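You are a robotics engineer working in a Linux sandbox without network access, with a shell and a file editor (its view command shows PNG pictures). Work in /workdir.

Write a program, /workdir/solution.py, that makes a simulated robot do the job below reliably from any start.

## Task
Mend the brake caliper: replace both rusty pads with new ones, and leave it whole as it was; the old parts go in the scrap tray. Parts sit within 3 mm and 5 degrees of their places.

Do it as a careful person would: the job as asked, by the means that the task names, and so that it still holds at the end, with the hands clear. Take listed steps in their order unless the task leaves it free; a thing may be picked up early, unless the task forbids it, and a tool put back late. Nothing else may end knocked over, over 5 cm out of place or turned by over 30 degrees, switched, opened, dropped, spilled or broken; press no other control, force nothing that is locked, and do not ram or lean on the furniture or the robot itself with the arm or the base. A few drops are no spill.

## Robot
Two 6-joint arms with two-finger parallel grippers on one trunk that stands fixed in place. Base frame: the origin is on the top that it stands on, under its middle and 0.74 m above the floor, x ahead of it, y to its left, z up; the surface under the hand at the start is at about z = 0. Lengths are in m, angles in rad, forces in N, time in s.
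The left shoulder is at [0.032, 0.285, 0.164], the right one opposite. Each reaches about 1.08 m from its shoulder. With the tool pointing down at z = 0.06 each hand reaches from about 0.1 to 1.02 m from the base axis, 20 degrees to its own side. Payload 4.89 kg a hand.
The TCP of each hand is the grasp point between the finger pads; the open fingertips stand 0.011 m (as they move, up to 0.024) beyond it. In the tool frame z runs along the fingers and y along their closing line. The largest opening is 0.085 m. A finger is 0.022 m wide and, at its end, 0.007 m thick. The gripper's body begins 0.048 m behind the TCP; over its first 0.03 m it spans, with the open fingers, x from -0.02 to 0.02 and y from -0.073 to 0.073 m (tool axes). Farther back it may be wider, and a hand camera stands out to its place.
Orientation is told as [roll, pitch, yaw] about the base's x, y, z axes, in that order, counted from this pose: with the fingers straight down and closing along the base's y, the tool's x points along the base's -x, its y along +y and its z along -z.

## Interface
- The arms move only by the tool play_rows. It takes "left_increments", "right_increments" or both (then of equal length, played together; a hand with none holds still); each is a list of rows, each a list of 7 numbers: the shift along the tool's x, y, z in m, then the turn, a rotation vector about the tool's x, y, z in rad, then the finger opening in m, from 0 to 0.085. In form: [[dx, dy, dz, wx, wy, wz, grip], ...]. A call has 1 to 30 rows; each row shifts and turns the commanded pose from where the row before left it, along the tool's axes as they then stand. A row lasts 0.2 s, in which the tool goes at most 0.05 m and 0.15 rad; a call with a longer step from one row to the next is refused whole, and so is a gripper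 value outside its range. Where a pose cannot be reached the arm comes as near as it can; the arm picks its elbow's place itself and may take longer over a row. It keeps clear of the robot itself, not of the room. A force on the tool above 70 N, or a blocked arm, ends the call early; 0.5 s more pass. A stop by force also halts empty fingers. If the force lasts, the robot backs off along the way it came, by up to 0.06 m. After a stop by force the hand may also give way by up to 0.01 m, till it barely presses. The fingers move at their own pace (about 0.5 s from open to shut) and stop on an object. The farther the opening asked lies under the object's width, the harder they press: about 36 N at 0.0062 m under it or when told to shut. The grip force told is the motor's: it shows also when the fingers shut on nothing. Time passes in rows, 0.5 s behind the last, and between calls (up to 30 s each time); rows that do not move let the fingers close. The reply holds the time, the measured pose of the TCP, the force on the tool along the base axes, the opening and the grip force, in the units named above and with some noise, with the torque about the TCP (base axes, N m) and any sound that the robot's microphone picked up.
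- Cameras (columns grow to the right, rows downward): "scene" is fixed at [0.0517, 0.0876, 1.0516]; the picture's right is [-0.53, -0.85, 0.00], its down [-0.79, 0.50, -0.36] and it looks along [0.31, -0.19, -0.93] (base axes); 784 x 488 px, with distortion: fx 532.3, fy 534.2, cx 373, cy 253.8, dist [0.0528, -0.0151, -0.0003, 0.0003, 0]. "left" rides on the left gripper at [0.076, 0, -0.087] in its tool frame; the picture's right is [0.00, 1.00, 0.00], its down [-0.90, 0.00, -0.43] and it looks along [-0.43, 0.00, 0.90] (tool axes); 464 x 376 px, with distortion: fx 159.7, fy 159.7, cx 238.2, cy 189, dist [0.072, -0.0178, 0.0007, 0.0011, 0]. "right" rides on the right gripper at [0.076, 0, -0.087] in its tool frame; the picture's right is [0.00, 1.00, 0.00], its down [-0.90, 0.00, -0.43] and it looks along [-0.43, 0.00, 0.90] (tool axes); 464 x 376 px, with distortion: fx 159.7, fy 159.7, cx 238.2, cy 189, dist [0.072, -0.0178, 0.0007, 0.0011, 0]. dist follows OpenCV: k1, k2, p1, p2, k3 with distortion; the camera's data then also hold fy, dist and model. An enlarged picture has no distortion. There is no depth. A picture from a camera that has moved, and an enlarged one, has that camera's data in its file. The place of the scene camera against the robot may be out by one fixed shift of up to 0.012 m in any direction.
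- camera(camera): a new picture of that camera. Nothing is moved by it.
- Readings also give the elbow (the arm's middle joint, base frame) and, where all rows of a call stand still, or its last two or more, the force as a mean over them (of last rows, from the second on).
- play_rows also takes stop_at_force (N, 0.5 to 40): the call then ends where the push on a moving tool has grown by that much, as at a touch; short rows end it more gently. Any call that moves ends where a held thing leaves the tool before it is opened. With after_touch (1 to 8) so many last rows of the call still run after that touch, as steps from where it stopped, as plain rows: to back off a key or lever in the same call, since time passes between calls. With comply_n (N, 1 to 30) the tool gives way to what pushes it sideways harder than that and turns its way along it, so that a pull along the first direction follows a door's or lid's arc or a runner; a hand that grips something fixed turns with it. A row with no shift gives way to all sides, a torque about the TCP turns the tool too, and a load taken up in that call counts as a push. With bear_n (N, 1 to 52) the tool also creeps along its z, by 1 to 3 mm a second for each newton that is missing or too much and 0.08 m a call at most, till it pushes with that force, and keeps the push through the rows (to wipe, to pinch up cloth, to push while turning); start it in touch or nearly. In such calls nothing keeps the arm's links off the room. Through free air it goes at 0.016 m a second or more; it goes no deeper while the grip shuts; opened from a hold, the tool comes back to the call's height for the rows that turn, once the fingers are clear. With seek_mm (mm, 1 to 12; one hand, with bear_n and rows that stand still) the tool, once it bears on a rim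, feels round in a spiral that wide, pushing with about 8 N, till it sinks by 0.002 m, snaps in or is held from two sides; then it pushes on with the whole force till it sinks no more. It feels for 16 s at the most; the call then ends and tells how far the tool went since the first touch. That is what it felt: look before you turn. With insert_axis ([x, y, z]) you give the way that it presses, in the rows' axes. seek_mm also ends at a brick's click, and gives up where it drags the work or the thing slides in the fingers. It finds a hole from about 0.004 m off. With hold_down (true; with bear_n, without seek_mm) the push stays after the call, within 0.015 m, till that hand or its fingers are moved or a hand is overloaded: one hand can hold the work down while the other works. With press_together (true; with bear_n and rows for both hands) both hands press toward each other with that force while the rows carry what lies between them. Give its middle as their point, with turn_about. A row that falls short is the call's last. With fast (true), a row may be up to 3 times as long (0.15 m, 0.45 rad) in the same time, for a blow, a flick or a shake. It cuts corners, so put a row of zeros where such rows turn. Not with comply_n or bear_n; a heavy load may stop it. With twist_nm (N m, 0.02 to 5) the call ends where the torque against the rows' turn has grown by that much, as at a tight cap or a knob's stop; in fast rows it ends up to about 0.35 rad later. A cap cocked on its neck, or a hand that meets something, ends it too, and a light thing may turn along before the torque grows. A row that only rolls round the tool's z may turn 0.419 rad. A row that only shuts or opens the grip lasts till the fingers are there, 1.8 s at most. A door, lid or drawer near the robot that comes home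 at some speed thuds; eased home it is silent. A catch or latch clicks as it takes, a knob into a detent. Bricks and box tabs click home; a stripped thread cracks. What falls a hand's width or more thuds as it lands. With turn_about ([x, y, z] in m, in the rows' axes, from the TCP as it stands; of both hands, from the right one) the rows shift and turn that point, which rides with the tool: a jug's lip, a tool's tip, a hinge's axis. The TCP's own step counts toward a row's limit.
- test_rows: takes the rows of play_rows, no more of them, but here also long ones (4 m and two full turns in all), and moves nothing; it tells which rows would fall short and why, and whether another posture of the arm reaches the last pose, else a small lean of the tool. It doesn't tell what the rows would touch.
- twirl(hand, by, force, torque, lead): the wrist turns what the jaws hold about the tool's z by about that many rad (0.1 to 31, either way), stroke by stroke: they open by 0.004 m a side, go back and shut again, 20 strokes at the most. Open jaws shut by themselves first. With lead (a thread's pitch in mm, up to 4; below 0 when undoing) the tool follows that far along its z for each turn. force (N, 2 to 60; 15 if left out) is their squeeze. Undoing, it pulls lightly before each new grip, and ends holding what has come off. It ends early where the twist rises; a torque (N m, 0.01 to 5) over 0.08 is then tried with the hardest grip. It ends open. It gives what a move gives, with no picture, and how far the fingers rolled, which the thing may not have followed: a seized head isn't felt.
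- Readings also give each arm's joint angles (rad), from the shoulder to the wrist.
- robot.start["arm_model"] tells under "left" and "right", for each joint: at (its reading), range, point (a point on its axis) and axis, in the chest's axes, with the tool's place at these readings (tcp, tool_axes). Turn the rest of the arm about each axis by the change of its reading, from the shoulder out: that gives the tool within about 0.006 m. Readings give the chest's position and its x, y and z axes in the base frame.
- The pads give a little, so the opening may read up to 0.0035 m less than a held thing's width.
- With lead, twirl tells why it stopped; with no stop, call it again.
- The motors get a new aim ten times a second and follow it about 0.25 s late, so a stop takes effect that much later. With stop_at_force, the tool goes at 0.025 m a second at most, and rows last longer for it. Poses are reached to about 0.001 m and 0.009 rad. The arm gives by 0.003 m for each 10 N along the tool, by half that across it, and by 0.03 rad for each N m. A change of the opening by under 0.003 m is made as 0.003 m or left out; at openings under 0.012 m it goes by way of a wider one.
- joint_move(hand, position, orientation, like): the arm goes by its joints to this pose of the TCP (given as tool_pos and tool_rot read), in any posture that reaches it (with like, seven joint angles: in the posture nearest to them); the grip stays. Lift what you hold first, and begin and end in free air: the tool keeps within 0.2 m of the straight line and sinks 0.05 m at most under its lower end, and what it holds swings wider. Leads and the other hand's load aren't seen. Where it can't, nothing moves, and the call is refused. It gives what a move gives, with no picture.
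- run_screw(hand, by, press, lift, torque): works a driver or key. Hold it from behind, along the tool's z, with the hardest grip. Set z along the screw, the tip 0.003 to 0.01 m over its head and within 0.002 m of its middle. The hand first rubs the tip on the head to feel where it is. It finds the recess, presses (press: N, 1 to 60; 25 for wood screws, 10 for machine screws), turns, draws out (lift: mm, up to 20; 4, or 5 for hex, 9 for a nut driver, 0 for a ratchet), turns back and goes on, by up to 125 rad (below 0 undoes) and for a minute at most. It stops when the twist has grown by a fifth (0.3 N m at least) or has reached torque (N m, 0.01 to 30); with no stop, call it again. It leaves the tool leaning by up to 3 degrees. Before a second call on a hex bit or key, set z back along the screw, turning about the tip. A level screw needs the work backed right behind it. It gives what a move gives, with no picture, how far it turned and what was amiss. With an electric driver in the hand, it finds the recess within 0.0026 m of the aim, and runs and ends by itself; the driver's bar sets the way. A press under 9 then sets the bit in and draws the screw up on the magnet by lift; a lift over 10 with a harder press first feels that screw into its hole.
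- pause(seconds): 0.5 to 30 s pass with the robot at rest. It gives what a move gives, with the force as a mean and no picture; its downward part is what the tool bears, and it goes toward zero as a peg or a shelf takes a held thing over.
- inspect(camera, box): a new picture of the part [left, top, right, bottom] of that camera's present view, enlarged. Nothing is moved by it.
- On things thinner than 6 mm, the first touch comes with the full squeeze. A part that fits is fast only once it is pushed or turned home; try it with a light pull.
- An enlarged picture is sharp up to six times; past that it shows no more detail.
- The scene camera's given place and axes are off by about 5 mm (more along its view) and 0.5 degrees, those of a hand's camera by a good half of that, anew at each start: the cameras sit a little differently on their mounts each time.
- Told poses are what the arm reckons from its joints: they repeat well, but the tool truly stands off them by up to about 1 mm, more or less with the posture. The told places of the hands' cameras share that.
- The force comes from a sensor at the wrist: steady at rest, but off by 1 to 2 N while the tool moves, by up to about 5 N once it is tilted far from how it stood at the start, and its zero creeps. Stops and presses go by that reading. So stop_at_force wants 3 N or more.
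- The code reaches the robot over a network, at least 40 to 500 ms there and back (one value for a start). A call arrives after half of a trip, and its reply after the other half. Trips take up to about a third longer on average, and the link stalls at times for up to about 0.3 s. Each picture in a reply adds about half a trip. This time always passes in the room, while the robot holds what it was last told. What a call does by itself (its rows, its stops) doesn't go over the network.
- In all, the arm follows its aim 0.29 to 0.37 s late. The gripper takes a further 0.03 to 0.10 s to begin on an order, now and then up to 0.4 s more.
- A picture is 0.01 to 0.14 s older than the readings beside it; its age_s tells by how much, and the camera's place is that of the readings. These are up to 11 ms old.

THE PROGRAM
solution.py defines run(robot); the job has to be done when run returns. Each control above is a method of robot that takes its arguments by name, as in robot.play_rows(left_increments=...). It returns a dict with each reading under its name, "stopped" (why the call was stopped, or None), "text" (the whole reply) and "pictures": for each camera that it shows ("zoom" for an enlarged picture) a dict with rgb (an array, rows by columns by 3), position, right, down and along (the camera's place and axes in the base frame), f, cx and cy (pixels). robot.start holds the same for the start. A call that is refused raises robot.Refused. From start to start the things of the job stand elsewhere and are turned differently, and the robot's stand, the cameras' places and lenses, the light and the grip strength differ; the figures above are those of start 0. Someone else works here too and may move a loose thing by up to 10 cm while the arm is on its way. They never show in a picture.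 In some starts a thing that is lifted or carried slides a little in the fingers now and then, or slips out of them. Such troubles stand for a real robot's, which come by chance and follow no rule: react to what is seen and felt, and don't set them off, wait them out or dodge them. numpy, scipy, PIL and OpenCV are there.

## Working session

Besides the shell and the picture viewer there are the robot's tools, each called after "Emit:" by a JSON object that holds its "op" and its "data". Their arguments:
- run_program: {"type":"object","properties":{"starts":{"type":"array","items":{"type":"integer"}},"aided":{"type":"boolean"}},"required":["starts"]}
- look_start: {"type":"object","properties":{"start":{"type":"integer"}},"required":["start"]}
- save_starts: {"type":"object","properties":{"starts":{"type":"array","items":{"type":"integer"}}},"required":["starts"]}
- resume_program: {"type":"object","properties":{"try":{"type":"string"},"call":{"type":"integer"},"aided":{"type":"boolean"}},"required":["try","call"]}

Start 0 reads:
clock: 0.0
left_tool_pos: [0.5301, 0.1839, 0.3934]
left_tool_rot: [0.0, 0.0, 0.0]
left_contact_force: [0.0, 0.0, 0.0]
left_wrist_torque: [0.0, 0.0, 0.0]
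left_gripper_width: 0.0852
left_grip_force: 0.0
left_joint angles: [0.208, 0.045, 0.0, 1.405, 1.45, 1.571, 0.208]
left_elbow: [0.0781, 0.4089, 0.5889]
right_tool_pos: [0.5947, -0.2985, 0.3021]
right_tool_rot: [0.0, 0.0, 0.0]
right_contact_force: [0.0, 0.0, 0.0]
right_wrist_torque: [0.0, 0.0, 0.0]
right_gripper_width: 0.0852
right_grip_force: 0.1
right_joint angles: [-0.023, 0.099, 0.0, 1.581, 1.681, 1.571, -0.023]
right_elbow: [0.1022, -0.414, 0.587]
chest position: [-0.0001, 0.0, 0.164]
chest axes: [[1.0, -0.0002, 0.0], [0.0002, 1.0, 0.0], [0.0, 0.0, 1.0]]
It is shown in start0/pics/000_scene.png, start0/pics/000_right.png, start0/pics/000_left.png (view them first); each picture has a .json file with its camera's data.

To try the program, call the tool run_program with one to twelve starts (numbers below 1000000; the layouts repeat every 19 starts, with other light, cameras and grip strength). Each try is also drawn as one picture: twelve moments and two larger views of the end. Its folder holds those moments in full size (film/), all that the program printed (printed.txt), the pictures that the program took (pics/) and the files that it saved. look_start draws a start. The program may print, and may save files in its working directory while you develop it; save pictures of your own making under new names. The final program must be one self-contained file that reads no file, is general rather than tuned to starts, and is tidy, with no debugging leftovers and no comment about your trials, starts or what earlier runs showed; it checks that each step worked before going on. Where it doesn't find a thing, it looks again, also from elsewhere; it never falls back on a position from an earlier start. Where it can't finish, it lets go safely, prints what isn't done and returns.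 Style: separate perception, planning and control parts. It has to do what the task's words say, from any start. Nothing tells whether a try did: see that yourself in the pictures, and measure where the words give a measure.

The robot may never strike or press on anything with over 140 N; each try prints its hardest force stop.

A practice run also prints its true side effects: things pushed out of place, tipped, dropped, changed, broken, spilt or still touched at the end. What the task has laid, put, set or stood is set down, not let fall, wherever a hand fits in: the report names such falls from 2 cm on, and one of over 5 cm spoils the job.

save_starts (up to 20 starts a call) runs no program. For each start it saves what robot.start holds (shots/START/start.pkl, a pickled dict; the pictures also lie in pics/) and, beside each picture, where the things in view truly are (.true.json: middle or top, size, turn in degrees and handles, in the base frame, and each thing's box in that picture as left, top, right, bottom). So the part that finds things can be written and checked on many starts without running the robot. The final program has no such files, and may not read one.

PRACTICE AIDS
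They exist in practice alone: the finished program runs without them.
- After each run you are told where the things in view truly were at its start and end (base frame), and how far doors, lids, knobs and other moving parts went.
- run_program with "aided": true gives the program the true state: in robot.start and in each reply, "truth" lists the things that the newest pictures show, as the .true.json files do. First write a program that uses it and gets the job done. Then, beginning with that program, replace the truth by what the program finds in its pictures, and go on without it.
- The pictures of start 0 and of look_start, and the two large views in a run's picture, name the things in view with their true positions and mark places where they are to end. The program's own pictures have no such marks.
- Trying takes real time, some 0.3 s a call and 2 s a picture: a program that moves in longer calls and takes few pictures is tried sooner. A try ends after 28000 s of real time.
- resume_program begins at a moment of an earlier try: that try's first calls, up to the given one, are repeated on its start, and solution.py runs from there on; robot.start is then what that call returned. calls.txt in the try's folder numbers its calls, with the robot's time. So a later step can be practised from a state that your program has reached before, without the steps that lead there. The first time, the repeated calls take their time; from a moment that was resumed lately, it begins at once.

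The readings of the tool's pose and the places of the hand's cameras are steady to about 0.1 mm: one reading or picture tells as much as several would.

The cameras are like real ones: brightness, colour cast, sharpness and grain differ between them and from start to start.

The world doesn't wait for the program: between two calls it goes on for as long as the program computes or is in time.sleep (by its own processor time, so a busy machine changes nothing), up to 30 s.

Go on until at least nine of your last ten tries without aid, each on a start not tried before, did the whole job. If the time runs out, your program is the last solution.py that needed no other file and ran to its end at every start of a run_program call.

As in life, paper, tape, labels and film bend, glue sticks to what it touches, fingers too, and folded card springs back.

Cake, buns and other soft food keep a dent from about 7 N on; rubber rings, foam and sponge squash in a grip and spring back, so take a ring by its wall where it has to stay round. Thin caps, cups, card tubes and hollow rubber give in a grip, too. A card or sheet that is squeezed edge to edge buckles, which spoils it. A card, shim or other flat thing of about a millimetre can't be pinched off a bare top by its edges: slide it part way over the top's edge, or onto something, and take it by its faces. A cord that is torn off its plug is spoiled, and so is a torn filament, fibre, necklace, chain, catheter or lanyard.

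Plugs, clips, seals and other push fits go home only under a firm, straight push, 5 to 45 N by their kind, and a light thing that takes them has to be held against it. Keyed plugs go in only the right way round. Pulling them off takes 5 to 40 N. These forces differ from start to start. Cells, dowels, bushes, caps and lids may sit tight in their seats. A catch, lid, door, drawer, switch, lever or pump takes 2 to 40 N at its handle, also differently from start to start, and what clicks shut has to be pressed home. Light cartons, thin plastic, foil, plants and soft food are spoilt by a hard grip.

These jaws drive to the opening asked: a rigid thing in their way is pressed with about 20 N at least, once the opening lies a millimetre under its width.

```bash
cd /workdir; ls -laR . | head -50; cat start0/pics/*.json
```

```text
.:
total 16
drwxr-xr-x  4 agent agent 4096 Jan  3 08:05 .
drwxr-xr-x 22 root  root  4096 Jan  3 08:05 ..
drwxr-xr-x  2 agent agent 4096 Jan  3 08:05 pics
drwxr-xr-x  3 agent agent 4096 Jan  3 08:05 start0

./pics:
total 8
drwxr-xr-x 2 agent agent 4096 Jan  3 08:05 .
drwxr-xr-x 4 agent agent 4096 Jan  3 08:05 ..

./start0:
total 12
drwxr-xr-x 3 agent agent 4096 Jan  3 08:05 .
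drwxr-xr-x 4 agent agent 4096 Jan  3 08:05 ..
drwxr-xr-x 2 agent agent 4096 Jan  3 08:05 pics

./start0/pics:
total 1112
drwxr-xr-x 2 agent agent   4096 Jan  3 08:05 .
drwxr-xr-x 3 agent agent   4096 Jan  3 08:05 ..
-rw-r--r-- 1 agent agent    271 Jan  1  1970 000_left.json
-rw-r--r-- 1 agent agent 283650 Jan  1  1970 000_left.png
-rw-r--r-- 1 agent agent    270 Jan  1  1970 000_right.json
-rw-r--r-- 1 agent agent 257753 Jan  1  1970 000_right.png
-rw-r--r-- 1 agent agent    276 Jan  1  1970 000_scene.json
-rw-r--r-- 1 agent agent 570938 Jan  1  1970 000_scene.png
{"position": [0.4547, 0.1841, 0.4802], "right": [0.0004, 1.0, 0.001], "down": [0.9029, -0.0007, 0.4298], "along": [0.4298, 0.0007, -0.9029], "f": 159.7, "cx": 238.2, "cy": 189.0, "fy": 159.7, "dist": [0.072, -0.0178, 0.0007, 0.0011, 0], "model": "radial", "age_s": 0.085}{"position": [0.5184, -0.2977, 0.389], "right": [0.0007, 1.0, 0.0004], "down": [0.903, -0.0008, 0.4296], "along": [0.4296, 0.0001, -0.903], "f": 159.7, "cx": 238.2, "cy": 189.0, "fy": 159.7, "dist": [0.072, -0.0178, 0.0007, 0.0011, 0], "model": "radial", "age_s": 0.088}{"position": [0.0517, 0.0876, 1.0516], "right": [-0.5335, -0.8458, 0.0], "down": [-0.7881, 0.4971, -0.3629], "along": [0.307, -0.1936, -0.9318], "f": 532.3, "cx": 373.0, "cy": 253.8, "fy": 534.2, "dist": [0.0528, -0.0151, -0.0003, 0.0003, 0], "model": "radial", "age_s": 0.08}
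```

View /workdir/start0/pics/000_scene.png

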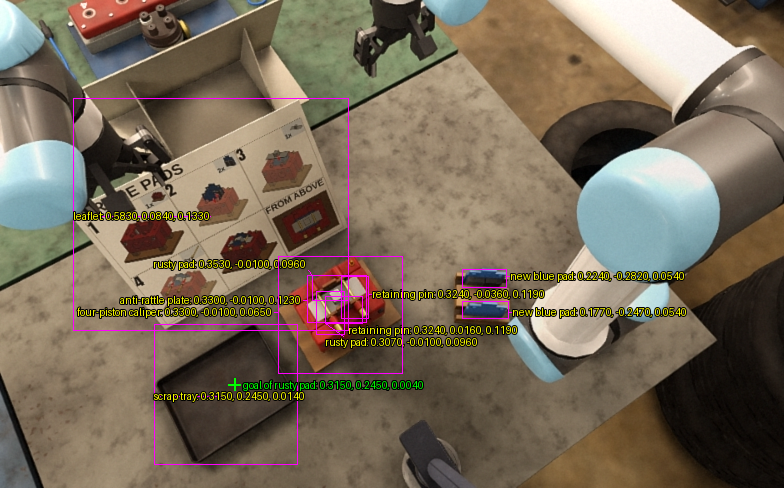

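View /workdir/start0/pics/000_right.png

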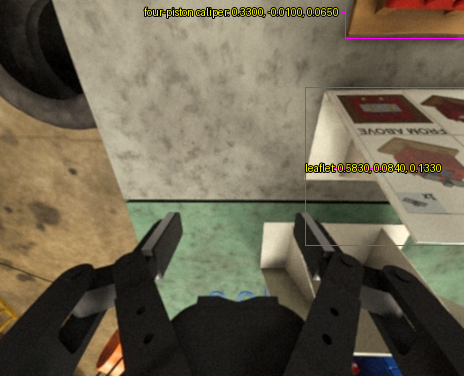

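View /workdir/start0/pics/000_left.png

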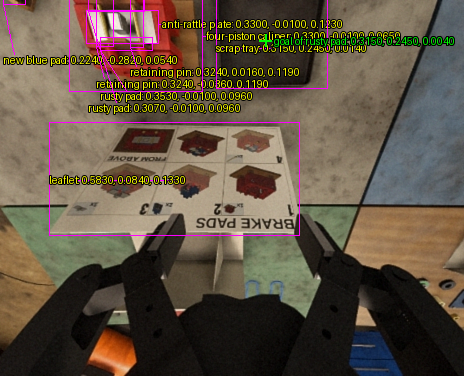

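Emit:
{"op": "save_starts", "data": {"starts": [0,1,2,3,4,5,6,7,8,9,10,11,12,13,14,15,16,17,18]}}

```text
shots/0: start.pkl, pics/000_scene.true.json, pics/000_right.true.json, pics/000_left.true.json
shots/1: start.pkl, pics/000_scene.true.json, pics/000_right.true.json, pics/000_left.true.json
shots/2: start.pkl, pics/000_scene.true.json, pics/000_right.true.json, pics/000_left.true.json
shots/3: start.pkl, pics/000_scene.true.json, pics/000_right.true.json, pics/000_left.true.json
shots/4: start.pkl, pics/000_scene.true.json, pics/000_right.true.json, pics/000_left.true.json
shots/5: start.pkl, pics/000_scene.true.json, pics/000_right.true.json, pics/000_left.true.json
shots/6: start.pkl, pics/000_scene.true.json, pics/000_right.true.json, pics/000_left.true.json
shots/7: start.pkl, pics/000_scene.true.json, pics/000_right.true.json, pics/000_left.true.json
shots/8: start.pkl, pics/000_scene.true.json, pics/000_right.true.json, pics/000_left.true.json
shots/9: start.pkl, pics/000_scene.true.json, pics/000_right.true.json, pics/000_left.true.json
shots/10: start.pkl, pics/000_scene.true.json, pics/000_right.true.json, pics/000_left.true.json
shots/11: start.pkl, pics/000_scene.true.json, pics/000_right.true.json, pics/000_left.true.json
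shots/12: start.pkl, pics/000_scene.true.json, pics/000_right.true.json, pics/000_left.true.json
shots/13: start.pkl, pics/000_scene.true.json, pics/000_right.true.json, pics/000_left.true.json
shots/14: start.pkl, pics/000_scene.true.json, pics/000_right.true.json, pics/000_left.true.json
shots/15: start.pkl, pics/000_scene.true.json, pics/000_right.true.json, pics/000_left.true.json
shots/16: start.pkl, pics/000_scene.true.json, pics/000_right.true.json, pics/000_left.true.json
shots/17: start.pkl, pics/000_scene.true.json, pics/000_right.true.json, pics/000_left.true.json
shots/18: start.pkl, pics/000_scene.true.json, pics/000_right.true.json, pics/000_left.true.json
```

```bash
cd /workdir; ls -R shots | head -40; cat shots/0/pics/*scene*.true.json; nproc; free -g; python3 -V; pip list 2>/dev/null
```

```text
shots:
0
1
10
11
12
13
14
15
16
17
18
2
3
4
5
6
7
8
9

shots/0:
pics
start.pkl

shots/0/pics:
000_left.json
000_left.png
000_left.true.json
000_right.json
000_right.png
000_right.true.json
000_scene.json
000_scene.png
000_scene.true.json

shots/1:
pics
start.pkl

{"time_s": 0.0, "things": [{"name": "new blue pad", "centre": [0.224, -0.282, 0.054], "size": [0.076, 0.016, 0.092], "yaw": -126.0, "tilt": 3, "foot_top_z": [0.007, 0.1], "box": [462, 269, 506, 287]}, {"name": "new blue pad", "centre": [0.177, -0.247, 0.054], "size": [0.076, 0.016, 0.092], "yaw": 54.0, "tilt": 3, "foot_top_z": [0.007, 0.1], "box": [462, 301, 508, 318]}, {"name": "anti-rattle plate", "centre": [0.33, -0.01, 0.123], "size": [0.104, 0.039, 0.022], "yaw": -90.0, "tilt": 0, "foot_top_z": [0.112, 0.134], "box": [307, 275, 366, 322]}, {"name": "retaining pin", "centre": [0.324, 0.016, 0.119], "size": [0.012, 0.012, 0.104], "yaw": -90.0, "tilt": 90, "foot_top_z": [0.113, 0.125], "box": [316,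 291, 344, 334]}, {"name": "retaining pin", "centre": [0.324, -0.036, 0.119], "size": [0.012, 0.012, 0.104], "yaw": -90.0, "tilt": 90, "foot_top_z": [0.113, 0.125], "box": [341, 276, 368, 318]}, {"name": "rusty pad", "centre": [0.353, -0.01, 0.096], "size": [0.076, 0.008, 0.092], "yaw": -90.0, "tilt": 0, "foot_top_z": [0.05, 0.142], "box": [312, 275, 348, 300]}, {"name": "rusty pad", "centre": [0.307, -0.01, 0.096], "size": [0.076, 0.008, 0.092], "yaw": 90.0, "tilt": 0, "foot_top_z": [0.05, 0.142], "box": [325, 296, 362, 323]}, {"name": "scrap tray inside", "top": [0.315, 0.245, 0.004], "size": [0.196, 0.156], "yaw": -90.0}, {"name": "leaflet", "centre": [0.583, 0.084, 0.133], "size": [0.42, 0.193, 0.265], "yaw": -91.0, "tilt": 0, "foot_top_z": [0.0, 0.265], "box": [73, 98, 348, 330]}, {"name": "four-piston caliper", "centre": [0.33, -0.01, 0.065], "size": [0.2, 0.15, 0.129], "yaw": -90.0, "tilt": 0, "foot_top_z": [0.0, 0.129], "box": [278, 256, 402, 373]}, {"name": "scrap tray", "centre": [0.315, 0.245, 0.014], "size": [0.21, 0.17, 0.028], "yaw": -90.0, "tilt": 0, "foot_top_z": [0.0, 0.028], "box": [154, 324, 297, 464]}]}2
               total        used        free      shared  buff/cache   available
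Mem:               3           0           3           0           0           3
Swap:              0           0           0
Python 3.13.15
```

```bash
cd /workdir; cat > show_truth.py <<'E'
import json,pickle
for s in range(19):
    t=json.load(open(f'shots/{s}/pics/000_scene.true.json'))
    st=pickle.load(open(f'shots/{s}/start.pkl','rb'))
    print('---',s, st['left_tool_pos'],st['right_tool_pos'],st['left_tool_rot'], st['pictures']['scene']['position'], st['pictures']['scene']['f'], st['pictures']['left']['f'],st['pictures']['left']['rgb'].shape)
    for th in t['things']:
        print('  ',th['name'],th.get('centre',th.get('top')),th['size'],th['yaw'],th.get('tilt'))
print({k:(v if k not in('pictures',) else None) for k,v in st.items()})
print({k:(v if k!='rgb' else v.shape) for k,v in st['pictures']['left'].items()})
E
python3 show_truth.py; python3 -c "
import cv2,scipy,numpy;print(cv2.__version__,scipy.__version__,numpy.__version__)"
```

```text
--- 0 [0.5301, 0.1839, 0.3934] [0.5947, -0.2985, 0.3021] [0.0, 0.0, 0.0] [0.0517 0.0876 1.0516] 532.3 159.7 (376, 464, 3)
   new blue pad [0.224, -0.282, 0.054] [0.076, 0.016, 0.092] -126.0 3
   new blue pad [0.177, -0.247, 0.054] [0.076, 0.016, 0.092] 54.0 3
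   anti-rattle plate [0.33, -0.01, 0.123] [0.104, 0.039, 0.022] -90.0 0
   retaining pin [0.324, 0.016, 0.119] [0.012, 0.012, 0.104] -90.0 90
   retaining pin [0.324, -0.036, 0.119] [0.012, 0.012, 0.104] -90.0 90
   rusty pad [0.353, -0.01, 0.096] [0.076, 0.008, 0.092] -90.0 0
   rusty pad [0.307, -0.01, 0.096] [0.076, 0.008, 0.092] 90.0 0
   scrap tray inside [0.315, 0.245, 0.004] [0.196, 0.156] -90.0 None
   leaflet [0.583, 0.084, 0.133] [0.42, 0.193, 0.265] -91.0 0
   four-piston caliper [0.33, -0.01, 0.065] [0.2, 0.15, 0.129] -90.0 0
   scrap tray [0.315, 0.245, 0.014] [0.21, 0.17, 0.028] -90.0 0
--- 1 [0.4701, 0.0679, 0.3905] [0.5877, -0.4764, 0.3478] [0.0, 0.0, 0.0] [-0.0374  0.9641  0.8147] 665.7 159.7 (376, 464, 3)
   new blue pad [0.304, -0.315, 0.054] [0.076, 0.016, 0.092] -73.0 3
   new blue pad [0.249, -0.332, 0.054] [0.076, 0.016, 0.092] 107.0 3
   anti-rattle plate [0.33, -0.06, 0.123] [0.104, 0.039, 0.022] -90.0 0
   retaining pin [0.324, -0.034, 0.119] [0.012, 0.012, 0.104] -90.0 90
   retaining pin [0.324, -0.086, 0.119] [0.012, 0.012, 0.104] -90.0 90
   rusty pad [0.353, -0.06, 0.096] [0.076, 0.008, 0.092] -90.0 0
   rusty pad [0.307, -0.06, 0.096] [0.076, 0.008, 0.092] 90.0 0
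   scrap tray inside [0.315, 0.195, 0.004] [0.196, 0.156] -90.0 None
   leaflet [0.559, 0.016, 0.133] [0.42, 0.193, 0.265] -100.0 0
   four-piston caliper [0.33, -0.06, 0.065] [0.2, 0.15, 0.129] -90.0 0
   scrap tray [0.315, 0.195, 0.014] [0.21, 0.17, 0.028] -90.0 0
--- 2 [0.5161, 0.2192, 0.3729] [0.535, -0.1683, 0.3151] [0.0, 0.0, -0.002] [-0.0908  0.0038  0.8295] 363.1 159.7 (376, 464, 3)
   new blue pad [0.312, -0.158, 0.054] [0.076, 0.016, 0.092] -88.0 3
   new blue pad [0.254, -0.159, 0.054] [0.076, 0.016, 0.092] 92.0 3
   anti-rattle plate [0.28, 0.04, 0.123] [0.104, 0.039, 0.022] -90.0 0
   retaining pin [0.274, 0.066, 0.119] [0.012, 0.012, 0.104] -90.0 90
   retaining pin [0.274, 0.014, 0.119] [0.012, 0.012, 0.104] -90.0 90
   rusty pad [0.303, 0.04, 0.096] [0.076, 0.008, 0.092] -90.0 0
   rusty pad [0.257, 0.04, 0.096] [0.076, 0.008, 0.092] 90.0 0
   scrap tray inside [0.265, 0.295, 0.004] [0.196, 0.156] -90.0 None
   leaflet [0.489, 0.106, 0.133] [0.42, 0.193, 0.265] -89.0 0
   pad stand [0.283, -0.159, 0.017] [0.104, 0.096, 0.034] -88.0 0
   four-piston caliper [0.28, 0.04, 0.065] [0.2, 0.15, 0.129] -90.0 0
--- 3 [0.5562, 0.0734, 0.3091] [0.4526, -0.3308, 0.3285] [0.0, 0.0, 0.0] [-0.0017 -0.7194  0.6441] 665.7 159.7 (376, 464, 3)
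   new blue pad [0.25, -0.301, 0.054] [0.076, 0.016, 0.092] -98.0 3
   new blue pad [0.192, -0.293, 0.054] [0.076, 0.016, 0.092] 82.0 3
   anti-rattle plate [0.28, -0.06, 0.123] [0.104, 0.039, 0.022] -90.0 0
   retaining pin [0.274, -0.034, 0.119] [0.012, 0.012, 0.104] -90.0 90
   retaining pin [0.274, -0.086, 0.119] [0.012, 0.012, 0.104] -90.0 90
   rusty pad [0.303, -0.06, 0.096] [0.076, 0.008, 0.092] -90.0 0
   rusty pad [0.257, -0.06, 0.096] [0.076, 0.008, 0.092] 90.0 0
   scrap tray inside [0.265, 0.195, 0.004] [0.196, 0.156] -90.0 None
   leaflet [0.519, -0.167, 0.133] [0.42, 0.193, 0.265] -77.0 0
   pad stand [0.221, -0.297, 0.017] [0.104, 0.096, 0.034] -98.0 0
   four-piston caliper [0.28, -0.06, 0.065] [0.2, 0.15, 0.129] -90.0 0
   firing order chart [0.861, -0.06, 0.133] [0.42, 0.193, 0.265] 90.0 0
   scrap tray [0.265, 0.195, 0.014] [0.21, 0.17, 0.028] -90.0 0
--- 4 [0.5585, 0.2906, 0.3305] [0.5371, -0.1616, 0.3731] [0.0, 0.0, 0.0] [0.0267 0.6901 0.6366] 572.8 159.7 (376, 464, 3)
   new blue pad [0.475, -0.228, 0.054] [0.076, 0.016, 0.092] -122.0 3
   new blue pad [0.426, -0.197, 0.054] [0.076, 0.016, 0.092] 58.0 3
   anti-rattle plate [0.38, 0.04, 0.123] [0.104, 0.039, 0.022] -90.0 0
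   retaining pin [0.374, 0.066, 0.119] [0.012, 0.012, 0.104] -90.0 90
   retaining pin [0.374, 0.014, 0.119] [0.012, 0.012, 0.104] -90.0 90
   rusty pad [0.403, 0.04, 0.096] [0.076, 0.008, 0.092] -90.0 0
   rusty pad [0.357, 0.04, 0.096] [0.076, 0.008, 0.092] 90.0 0
   scrap tray inside [0.365, 0.295, 0.004] [0.196, 0.156] -90.0 None
   leaflet [0.617, 0.153, 0.133] [0.42, 0.193, 0.265] -94.0 0
   pad stand [0.451, -0.212, 0.017] [0.104, 0.096, 0.034] -122.0 0
   scrap tray [0.365, 0.295, 0.014] [0.21, 0.17, 0.028] -90.0 0
   four-piston caliper [0.38, 0.04, 0.065] [0.2, 0.15, 0.129] -90.0 0
--- 5 [0.5928, 0.0665, 0.2952] [0.549, -0.3995, 0.3249] [0.0, 0.0, 0.0] [ 0.0447 -0.7368  0.6512] 665.7 159.7 (376, 464, 3)
   new blue pad [0.424, -0.335, 0.054] [0.076, 0.016, 0.092] -114.0 3
   new blue pad [0.371, -0.311, 0.054] [0.076, 0.016, 0.092] 66.0 3
   anti-rattle plate [0.33, -0.06, 0.123] [0.104, 0.039, 0.022] -90.0 0
   retaining pin [0.324, -0.034, 0.119] [0.012, 0.012, 0.104] -90.0 90
   retaining pin [0.324, -0.086, 0.119] [0.012, 0.012, 0.104] -90.0 90
   rusty pad [0.353, -0.06, 0.096] [0.076, 0.008, 0.092] -90.0 0
   rusty pad [0.307, -0.06, 0.096] [0.076, 0.008, 0.092] 90.0 0
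   scrap tray inside [0.315, 0.195, 0.004] [0.196, 0.156] -90.0 None
   leaflet [0.609, -0.051, 0.133] [0.42, 0.193, 0.265] -86.0 0
   pad stand [0.398, -0.323, 0.017] [0.104, 0.096, 0.034] -114.0 0
   four-piston caliper [0.33, -0.06, 0.065] [0.2, 0.15, 0.129] -90.0 0
   firing order chart [0.911, -0.06, 0.133] [0.42, 0.193, 0.265] 90.0 0
   scrap tray [0.315, 0.195, 0.014] [0.21, 0.17, 0.028] -90.0 0
--- 6 [0.5381, 0.1586, 0.3823] [0.5841, -0.2934, 0.3123] [0.0, 0.002, 0.0] [0.0532 0.0613 1.045 ] 510.5 159.7 (376, 464, 3)
   new blue pad [0.388, -0.231, 0.054] [0.076, 0.016, 0.092] -110.0 3
   new blue pad [0.334, -0.21, 0.054] [0.076, 0.016, 0.092] 70.0 3
   anti-rattle plate [0.28, -0.01, 0.123] [0.104, 0.039, 0.022] -90.0 0
   retaining pin [0.274, 0.016, 0.119] [0.012, 0.012, 0.104] -90.0 90
   retaining pin [0.274, -0.036, 0.119] [0.012, 0.012, 0.104] -90.0 90
   rusty pad [0.303, -0.01, 0.096] [0.076, 0.008, 0.092] -90.0 0
   rusty pad [0.257, -0.01, 0.096] [0.076, 0.008, 0.092] 90.0 0
   scrap tray inside [0.265, 0.245, 0.004] [0.196, 0.156] -90.0 None
   leaflet [0.574, -0.011, 0.133] [0.42, 0.193, 0.265] -90.0 0
   pad stand [0.361, -0.221, 0.017] [0.104, 0.096, 0.034] -110.0 0
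--- 7 [0.4882, 0.2762, 0.3659] [0.5342, -0.1716, 0.3922] [0.0, 0.0, 0.0] [-0.0547  0.0481  1.3247] 665.7 159.7 (376, 464, 3)
   new blue pad [0.395, -0.234, 0.054] [0.076, 0.016, 0.092] -111.0 3
   new blue pad [0.34, -0.213, 0.054] [0.076, 0.016, 0.092] 69.0 3
   anti-rattle plate [0.33, 0.04, 0.123] [0.104, 0.039, 0.022] -90.0 0
   retaining pin [0.324, 0.066, 0.119] [0.012, 0.012, 0.104] -90.0 90
   retaining pin [0.324, 0.014, 0.119] [0.012, 0.012, 0.104] -90.0 90
   rusty pad [0.353, 0.04, 0.096] [0.076, 0.008, 0.092] -90.0 0
   rusty pad [0.307, 0.04, 0.096] [0.076, 0.008, 0.092] 90.0 0
   scrap tray inside [0.315, 0.295, 0.004] [0.196, 0.156] -90.0 None
   leaflet [0.569, 0.147, 0.133] [0.42, 0.193, 0.265] -89.0 0
   scrap tray [0.315, 0.295, 0.014] [0.21, 0.17, 0.028] -90.0 0
   pad stand [0.367, -0.224, 0.017] [0.104, 0.096, 0.034] -111.0 0
   four-piston caliper [0.33, 0.04, 0.065] [0.2, 0.15, 0.129] -90.0 0
--- 8 [0.4732, 0.0409, 0.3937] [0.5056, -0.4403, 0.3831] [0.0, -0.002, 0.0] [0.0569 0.0065 1.0485] 630.7 159.7 (376, 464, 3)
   new blue pad [0.326, -0.285, 0.054] [0.076, 0.016, 0.092] -94.0 3
   new blue pad [0.268, -0.282, 0.054] [0.076, 0.016, 0.092] 86.0 3
   anti-rattle plate [0.38, -0.06, 0.123] [0.104, 0.039, 0.022] -90.0 0
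   retaining pin [0.374, -0.034, 0.119] [0.012, 0.012, 0.104] -90.0 90
   retaining pin [0.374, -0.086, 0.119] [0.012, 0.012, 0.104] -90.0 90
   rusty pad [0.403, -0.06, 0.096] [0.076, 0.008, 0.092] -90.0 0
   rusty pad [0.357, -0.06, 0.096] [0.076, 0.008, 0.092] 90.0 0
   scrap tray inside [0.365, 0.195, 0.004] [0.196, 0.156] -90.0 None
   leaflet [0.64, 0.057, 0.133] [0.42, 0.193, 0.265] -88.0 0
   four-piston caliper [0.38, -0.06, 0.065] [0.2, 0.15, 0.129] -90.0 0
   scrap tray [0.365, 0.195, 0.014] [0.21, 0.17, 0.028] -90.0 0
--- 9 [0.5609, -0.0121, 0.3177] [0.4823, -0.4433, 0.3709] [0.0, 0.0, 0.0] [0.149  0.0818 1.0057] 475.6 159.7 (376, 464, 3)
   new blue pad [0.379, -0.304, 0.054] [0.076, 0.016, 0.092] -78.0 3
   new blue pad [0.323, -0.316, 0.054] [0.076, 0.016, 0.092] 102.0 3
   anti-rattle plate [0.38, -0.11, 0.123] [0.104, 0.039, 0.022] -90.0 0
   retaining pin [0.374, -0.084, 0.119] [0.012, 0.012, 0.104] -90.0 90
   retaining pin [0.374, -0.136, 0.119] [0.012, 0.012, 0.104] -90.0 90
   rusty pad [0.403, -0.11, 0.096] [0.076, 0.008, 0.092] -90.0 0
   rusty pad [0.357, -0.11, 0.096] [0.076, 0.008, 0.092] 90.0 0
   scrap tray inside [0.365, 0.145, 0.004] [0.196, 0.156] -90.0 None
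   leaflet [0.646, -0.019, 0.133] [0.42, 0.193, 0.265] -87.0 0
   four-piston caliper [0.38, -0.11, 0.065] [0.2, 0.15, 0.129] -90.0 0
   scrap tray [0.365, 0.145, 0.014] [0.21, 0.17, 0.028] -90.0 0
   pad stand [0.351, -0.31, 0.017] [0.104, 0.096, 0.034] -78.0 0
--- 10 [0.5107, 0.2331, 0.357] [0.5161, -0.2201, 0.3091] [0.0, 0.0, 0.0] [ 0.0282 -0.0397  1.0131] 474.4 159.7 (376, 464, 3)
   new blue pad [0.226, -0.187, 0.054] [0.076, 0.016, 0.092] -73.0 3
   new blue pad [0.17, -0.204, 0.054] [0.076, 0.016, 0.092] 107.0 3
   anti-rattle plate [0.33, 0.04, 0.123] [0.104, 0.039, 0.022] -90.0 0
   retaining pin [0.324, 0.066, 0.119] [0.012, 0.012, 0.104] -90.0 90
   retaining pin [0.324, 0.014, 0.119] [0.012, 0.012, 0.104] -90.0 90
   rusty pad [0.353, 0.04, 0.096] [0.076, 0.008, 0.092] -90.0 0
   rusty pad [0.307, 0.04, 0.096] [0.076, 0.008, 0.092] 90.0 0
   scrap tray inside [0.315, 0.295, 0.004] [0.196, 0.156] -90.0 None
   leaflet [0.601, 0.088, 0.133] [0.42, 0.193, 0.265] -87.0 0
   four-piston caliper [0.33, 0.04, 0.065] [0.2, 0.15, 0.129] -90.0 0
   scrap tray [0.315, 0.295, 0.014] [0.21, 0.17, 0.028] -90.0 0
   pad stand [0.198, -0.195, 0.017] [0.104, 0.096, 0.034] -73.0 0
--- 11 [0.5315, 0.1794, 0.3838] [0.5914, -0.3323, 0.3467] [0.0, 0.0, 0.0] [ 6.0000e-04 -1.0170e-01  1.0227e+00] 605.4 159.7 (376, 464, 3)
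   new blue pad [0.348, -0.238, 0.054] [0.076, 0.016, 0.092] -62.0 3
   new blue pad [0.296, -0.265, 0.054] [0.076, 0.016, 0.092] 118.0 3
   anti-rattle plate [0.33, -0.01, 0.123] [0.104, 0.039, 0.022] -90.0 0
   retaining pin [0.324, 0.016, 0.119] [0.012, 0.012, 0.104] -90.0 90
   retaining pin [0.324, -0.036, 0.119] [0.012, 0.012, 0.104] -90.0 90
   rusty pad [0.353, -0.01, 0.096] [0.076, 0.008, 0.092] -90.0 0
   rusty pad [0.307, -0.01, 0.096] [0.076, 0.008, 0.092] 90.0 0
   scrap tray inside [0.315, 0.245, 0.004] [0.196, 0.156] -90.0 None
   leaflet [0.583, -0.031, 0.133] [0.42, 0.193, 0.265] -91.0 0
   four-piston caliper [0.33, -0.01, 0.065] [0.2, 0.15, 0.129] -90.0 0
   pad stand [0.322, -0.252, 0.017] [0.104, 0.096, 0.034] -62.0 0
   scrap tray [0.315, 0.245, 0.014] [0.21, 0.17, 0.028] -90.0 0
--- 12 [0.6019, 0.1592, 0.2911] [0.5009, -0.3552, 0.3918] [-0.002, 0.0, 0.002] [0.1445 0.0066 1.0026] 563.3 159.7 (376, 464, 3)
   new blue pad [0.463, -0.339, 0.054] [0.076, 0.016, 0.092] -123.0 3
   new blue pad [0.414, -0.307, 0.054] [0.076, 0.016, 0.092] 57.0 3
   anti-rattle plate [0.38, -0.06, 0.123] [0.104, 0.039, 0.022] -90.0 0
   retaining pin [0.374, -0.034, 0.119] [0.012, 0.012, 0.104] -90.0 90
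   retaining pin [0.374, -0.086, 0.119] [0.012, 0.012, 0.104] -90.0 90
   rusty pad [0.403, -0.06, 0.096] [0.076, 0.008, 0.092] -90.0 0
   rusty pad [0.357, -0.06, 0.096] [0.076, 0.008, 0.092] 90.0 0
   scrap tray inside [0.365, 0.195, 0.004] [0.196, 0.156] -90.0 None
   leaflet [0.64, -0.084, 0.133] [0.42, 0.193, 0.265] -92.0 0
   scrap tray [0.365, 0.195, 0.014] [0.21, 0.17, 0.028] -90.0 0
   pad stand [0.439, -0.323, 0.017] [0.104, 0.096, 0.034] -123.0 0
   four-piston caliper [0.38, -0.06, 0.065] [0.2, 0.15, 0.129] -90.0 0
--- 13 [0.5572, 0.0653, 0.3696] [0.4606, -0.405, 0.3472] [0.0, 0.0, 0.0] [-0.0314  0.299   0.887 ] 665.7 159.7 (376, 464, 3)
   new blue pad [0.308, -0.295, 0.054] [0.076, 0.016, 0.092] -113.0 3
   new blue pad [0.254, -0.272, 0.054] [0.076, 0.016, 0.092] 67.0 3
   anti-rattle plate [0.33, -0.06, 0.123] [0.104, 0.039, 0.022] -90.0 0
   retaining pin [0.324, -0.034, 0.119] [0.012, 0.012, 0.104] -90.0 90
   retaining pin [0.324, -0.086, 0.119] [0.012, 0.012, 0.104] -90.0 90
   rusty pad [0.353, -0.06, 0.096] [0.076, 0.008, 0.092] -90.0 0
   rusty pad [0.307, -0.06, 0.096] [0.076, 0.008, 0.092] 90.0 0
   scrap tray inside [0.315, 0.195, 0.004] [0.196, 0.156] -90.0 None
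   leaflet [0.556, -0.068, 0.133] [0.42, 0.193, 0.265] -87.0 0
   pad stand [0.281, -0.284, 0.017] [0.104, 0.096, 0.034] -113.0 0
   four-piston caliper [0.33, -0.06, 0.065] [0.2, 0.15, 0.129] -90.0 0
--- 14 [0.5107, 0.2327, 0.3821] [0.5672, -0.2112, 0.307] [-0.002, -0.001, 0.002] [ 0.0985 -0.6723  0.4152] 663.7 159.7 (376, 464, 3)
   new blue pad [0.381, -0.176, 0.054] [0.076, 0.016, 0.092] -85.0 3
   new blue pad [0.323, -0.181, 0.054] [0.076, 0.016, 0.092] 95.0 3
   anti-rattle plate [0.38, 0.04, 0.123] [0.104, 0.039, 0.022] -90.0 0
   retaining pin [0.374, 0.066, 0.119] [0.012, 0.012, 0.104] -90.0 90
   retaining pin [0.374, 0.014, 0.119] [0.012, 0.012, 0.104] -90.0 90
   rusty pad [0.403, 0.04, 0.096] [0.076, 0.008, 0.092] -90.0 0
   rusty pad [0.357, 0.04, 0.096] [0.076, 0.008, 0.092] 90.0 0
   scrap tray inside [0.365, 0.295, 0.004] [0.196, 0.156] -90.0 None
   leaflet [0.614, -0.029, 0.133] [0.42, 0.193, 0.265] -80.0 0
   pad stand [0.352, -0.178, 0.017] [0.104, 0.096, 0.034] -85.0 0
   four-piston caliper [0.38, 0.04, 0.065] [0.2, 0.15, 0.129] -90.0 0
   scrap tray [0.365, 0.295, 0.014] [0.21, 0.17, 0.028] -90.0 0
--- 15 [0.464, 0.0992, 0.3617] [0.4606, -0.3821, 0.3393] [0.0, -0.002, 0.0] [0.109  0.1439 0.9865] 502.7 159.7 (376, 464, 3)
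   new blue pad [0.409, -0.28, 0.054] [0.076, 0.016, 0.092] -86.0 3
   new blue pad [0.351, -0.284, 0.054] [0.076, 0.016, 0.092] 94.0 3
   anti-rattle plate [0.38, -0.06, 0.123] [0.104, 0.039, 0.022] -90.0 0
   retaining pin [0.374, -0.034, 0.119] [0.012, 0.012, 0.104] -90.0 90
   retaining pin [0.374, -0.086, 0.119] [0.012, 0.012, 0.104] -90.0 90
   rusty pad [0.403, -0.06, 0.096] [0.076, 0.008, 0.092] -90.0 0
   rusty pad [0.357, -0.06, 0.096] [0.076, 0.008, 0.092] 90.0 0
   scrap tray inside [0.365, 0.195, 0.004] [0.196, 0.156] -90.0 None
   pad stand [0.38, -0.282, 0.017] [0.104, 0.096, 0.034] -86.0 0
   four-piston caliper [0.38, -0.06, 0.065] [0.2, 0.15, 0.129] -90.0 0
   leaflet [0.588, -0.117, 0.133] [0.42, 0.193, 0.265] -96.0 0
   scrap tray [0.365, 0.195, 0.014] [0.21, 0.17, 0.028] -90.0 0
--- 16 [0.5519, 0.1003, 0.2964] [0.5551, -0.4252, 0.2927] [0.0, 0.0, 0.0] [0.067  0.6623 0.6773] 665.7 159.7 (376, 464, 3)
   new blue pad [0.281, -0.298, 0.054] [0.076, 0.016, 0.092] -64.0 3
   new blue pad [0.229, -0.323, 0.054] [0.076, 0.016, 0.092] 116.0 3
   anti-rattle plate [0.28, -0.06, 0.123] [0.104, 0.039, 0.022] -90.0 0
   retaining pin [0.274, -0.034, 0.119] [0.012, 0.012, 0.104] -90.0 90
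   retaining pin [0.274, -0.086, 0.119] [0.012, 0.012, 0.104] -90.0 90
   rusty pad [0.303, -0.06, 0.096] [0.076, 0.008, 0.092] -90.0 0
   rusty pad [0.257, -0.06, 0.096] [0.076, 0.008, 0.092] 90.0 0
   scrap tray inside [0.265, 0.195, 0.004] [0.196, 0.156] -90.0 None
   leaflet [0.545, -0.095, 0.133] [0.42, 0.193, 0.265] -93.0 0
   four-piston caliper [0.28, -0.06, 0.065] [0.2, 0.15, 0.129] -90.0 0
   firing order chart [0.861, -0.06, 0.133] [0.42, 0.193, 0.265] 90.0 0
   scrap tray [0.265, 0.195, 0.014] [0.21, 0.17, 0.028] -90.0 0
   pad stand [0.255, -0.311, 0.017] [0.104, 0.096, 0.034] -64.0 0
--- 17 [0.5547, 0.0846, 0.3682] [0.5645, -0.3637, 0.3322] [0.0, 0.0, 0.0] [-0.0228 -0.709   1.1625] 665.7 159.7 (376, 464, 3)
   new blue pad [0.374, -0.296, 0.054] [0.076, 0.016, 0.092] -92.0 3
   new blue pad [0.316, -0.294, 0.054] [0.076, 0.016, 0.092] 88.0 3
   anti-rattle plate [0.33, -0.06, 0.123] [0.104, 0.039, 0.022] -90.0 0
   retaining pin [0.324, -0.034, 0.119] [0.012, 0.012, 0.104] -90.0 90
   retaining pin [0.324, -0.086, 0.119] [0.012, 0.012, 0.104] -90.0 90
   rusty pad [0.353, -0.06, 0.096] [0.076, 0.008, 0.092] -90.0 0
   rusty pad [0.307, -0.06, 0.096] [0.076, 0.008, 0.092] 90.0 0
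   scrap tray inside [0.315, 0.195, 0.004] [0.196, 0.156] -90.0 None
   leaflet [0.616, -0.071, 0.133] [0.42, 0.193, 0.265] -88.0 0
   pad stand [0.345, -0.295, 0.017] [0.104, 0.096, 0.034] -92.0 0
   four-piston caliper [0.33, -0.06, 0.065] [0.2, 0.15, 0.129] -90.0 0
   scrap tray [0.315, 0.195, 0.014] [0.21, 0.17, 0.028] -90.0 0
--- 18 [0.5085, 0.2388, 0.2904] [0.5327, -0.1767, 0.2914] [0.0, 0.002, 0.003] [0.0118 0.6536 0.6833] 665.7 159.7 (376, 464, 3)
   new blue pad [0.325, -0.182, 0.054] [0.076, 0.016, 0.092] -126.0 3
   new blue pad [0.278, -0.148, 0.054] [0.076, 0.016, 0.092] 54.0 3
   anti-rattle plate [0.38, 0.04, 0.123] [0.104, 0.039, 0.022] -90.0 0
   retaining pin [0.374, 0.066, 0.119] [0.012, 0.012, 0.104] -90.0 90
   retaining pin [0.374, 0.014, 0.119] [0.012, 0.012, 0.104] -90.0 90
   rusty pad [0.403, 0.04, 0.096] [0.076, 0.008, 0.092] -90.0 0
   rusty pad [0.357, 0.04, 0.096] [0.076, 0.008, 0.092] 90.0 0
   scrap tray inside [0.365, 0.295, 0.004] [0.196, 0.156] -90.0 None
   leaflet [0.609, 0.14, 0.133] [0.42, 0.193, 0.265] -99.0 0
   scrap tray [0.365, 0.295, 0.014] [0.21, 0.17, 0.028] -90.0 0
   four-piston caliper [0.38, 0.04, 0.065] [0.2, 0.15, 0.129] -90.0 0
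   pad stand [0.301, -0.165, 0.017] [0.104, 0.096, 0.034] -126.0 0
{'stopped': None, 'text': 'clock: 0.0\nleft_tool_pos: [0.5085, 0.2388, 0.2904]\nleft_tool_rot: [0.0, 0.002, 0.003]\nleft_contact_force: [0.0, 0.0, 0.0]\nleft_wrist_torque: [0.0, 0.0, 0.0]\nleft_gripper_width: 0.0853\nleft_grip_force: 0.1\nleft_joint angles: [0.103, -0.054, 0.0, 1.768, 1.712, 1.571, 0.106]\nleft_elbow: [0.0361, 0.4151, 0.588]\nright_tool_pos: [0.5327, -0.1767, 0.2914]\nright_tool_rot: [0.0, 0.0, 0.002]\nright_contact_force: [0.0, 0.0, 0.0]\nright_wrist_torque: [0.0, 0.0, 0.0]\nright_gripper_width: 0.0853\nright_grip_force: 0.1\nright_joint angles: [0.22, 0.063, 0.0, 1.649, 1.712, 1.571, 0.22]\nright_elbow: [0.0841, -0.407, 0.5878]\nchest position: [-0.0, -0.0, 0.164]\nchest axes: [[1.0, 0.0, 0.0], [0.0, 1.0, 0.0], [0.0, 0.0, 1.0]]', 'clock': 0.0, 'left_tool_pos': [0.5085, 0.2388, 0.2904], 'left_tool_rot': [0.0, 0.002, 0.003], 'left_contact_force': [0.0, 0.0, 0.0], 'left_wrist_torque': [0.0, 0.0, 0.0], 'left_gripper_width': 0.0853, 'left_grip_force': 0.1, 'left_joint angles': [0.103, -0.054, 0.0, 1.768, 1.712, 1.571, 0.106], 'left_elbow': [0.0361, 0.4151, 0.588], 'right_tool_pos': [0.5327, -0.1767, 0.2914], 'right_tool_rot': [0.0, 0.0, 0.002], 'right_contact_force': [0.0, 0.0, 0.0], 'right_wrist_torque': [0.0, 0.0, 0.0], 'right_gripper_width': 0.0853, 'right_grip_force': 0.1, 'right_joint angles': [0.22, 0.063, 0.0, 1.649, 1.712, 1.571, 0.22], 'right_elbow': [0.0841, -0.407, 0.5878], 'chest position': [-0.0, -0.0, 0.164], 'chest axes': [[1.0, 0.0, 0.0], [0.0, 1.0, 0.0], [0.0, 0.0, 1.0]], 'pictures': None, 'arm_model': {'left': {'at': [0.10315, -0.05393, 0.0, 1.76749, 1.71217, 1.5701, 0.10664], 'range': [[-2.96706, 2.96706], [-1.65806, 1.95477], [0.0, 0.0], [0.03491, 2.86234], [-1.15192, 4.76475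], [-2.96706, 2.96706], [-3.05433, 3.05433]], 'point': [[0.06, 0.42, 0.0], [0.0458, 0.2827, 0.0], [0.0458, 0.2827, 0.0], [0.0365, 0.4154, 0.4244], [0.4224, 0.3755, 0.3686], [0.4094, 0.2492, 0.3686], [0.5087, 0.2388, 0.2685]], 'axis': [[0.0, 0.0, -1.0], [0.1029, 0.9947, 0.0], [0.0, 0.0, 0.0], [0.1029, 0.9947, 0.0], [-0.1029, -0.9947, 0.0], [0.9947, -0.1029, -0.0015], [0.0016, 0.0006, 1.0]], 'slides': [False, False, False, False, False, False, False], 'tcp': [0.5085, 0.2387, 0.1264], 'tool_axes': [[-1.0, -0.0036, 0.0016], [-0.0036, 1.0, -0.0006], [-0.0016, -0.0006, -1.0]]}, 'right': {'at': [0.22026, 0.06213, 0.0, 1.64864, 1.7113, 1.5701, 0.21921], 'range': [[-2.96706, 2.96706], [-1.65806, 1.95477], [0.0, 0.0], [0.03491, 2.86234], [-1.15192, 4.76475], [-2.96706, 2.96706], [-3.05433, 3.05433]], 'point': [[0.06, -0.42, 0.0], [0.0299, -0.2853, 0.0], [0.0299, -0.2853, 0.0], [0.0842, -0.4074, 0.4242], [0.463, -0.3226, 0.3695], [0.4353, -0.1987, 0.3695], [0.5329, -0.1768, 0.2696]], 'axis': [[0.0, 0.0, 1.0], [-0.2185, 0.9758, 0.0], [0.0, 0.0, 0.0], [-0.2185, 0.9758, 0.0], [0.2185, -0.9758, 0.0], [-0.9758, -0.2185, -0.0005], [0.0003, 0.0007, -1.0]], 'slides': [False, False, False, False, False, False, False], 'tcp': [0.5329, -0.1767, 0.1275], 'tool_axes': [[-1.0, -0.001, -0.0003], [-0.001, 1.0, 0.0007], [0.0003, 0.0007, -1.0]]}}}
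{'position': array([0.4335, 0.2387, 0.377 ]), 'right': array([-1.8e-03,  1.0e+00, -9.0e-04]), 'down': array([0.9038, 0.002 , 0.4282]), 'along': array([ 0.4282, -0.    , -0.9038]), 'f': 159.7, 'cx': 238.2, 'cy': 189.0, 'fy': 159.7, 'dist': array([ 0.072 , -0.0178,  0.0007,  0.0011,  0.    ]), 'model': 'radial', 'age_s': 0.045, 'rgb': (376, 464, 3)}
4.12.0 1.16.1 2.3.5
```

```bash
cd /workdir; python3 -c "
from PIL import Image
for k,rng in enumerate([range(0,6),range(6,12),range(12,18)]):
    W=Image.new('RGB',(784*2,488*3))
    for i,s in enumerate(rng):
        W.paste(Image.open(f'shots/{s}/pics/000_scene.png'),((i%2)*784,(i//2)*488))
    W.save(f'/tmp/m{k}.png')
"
```

```text
(no output)
```

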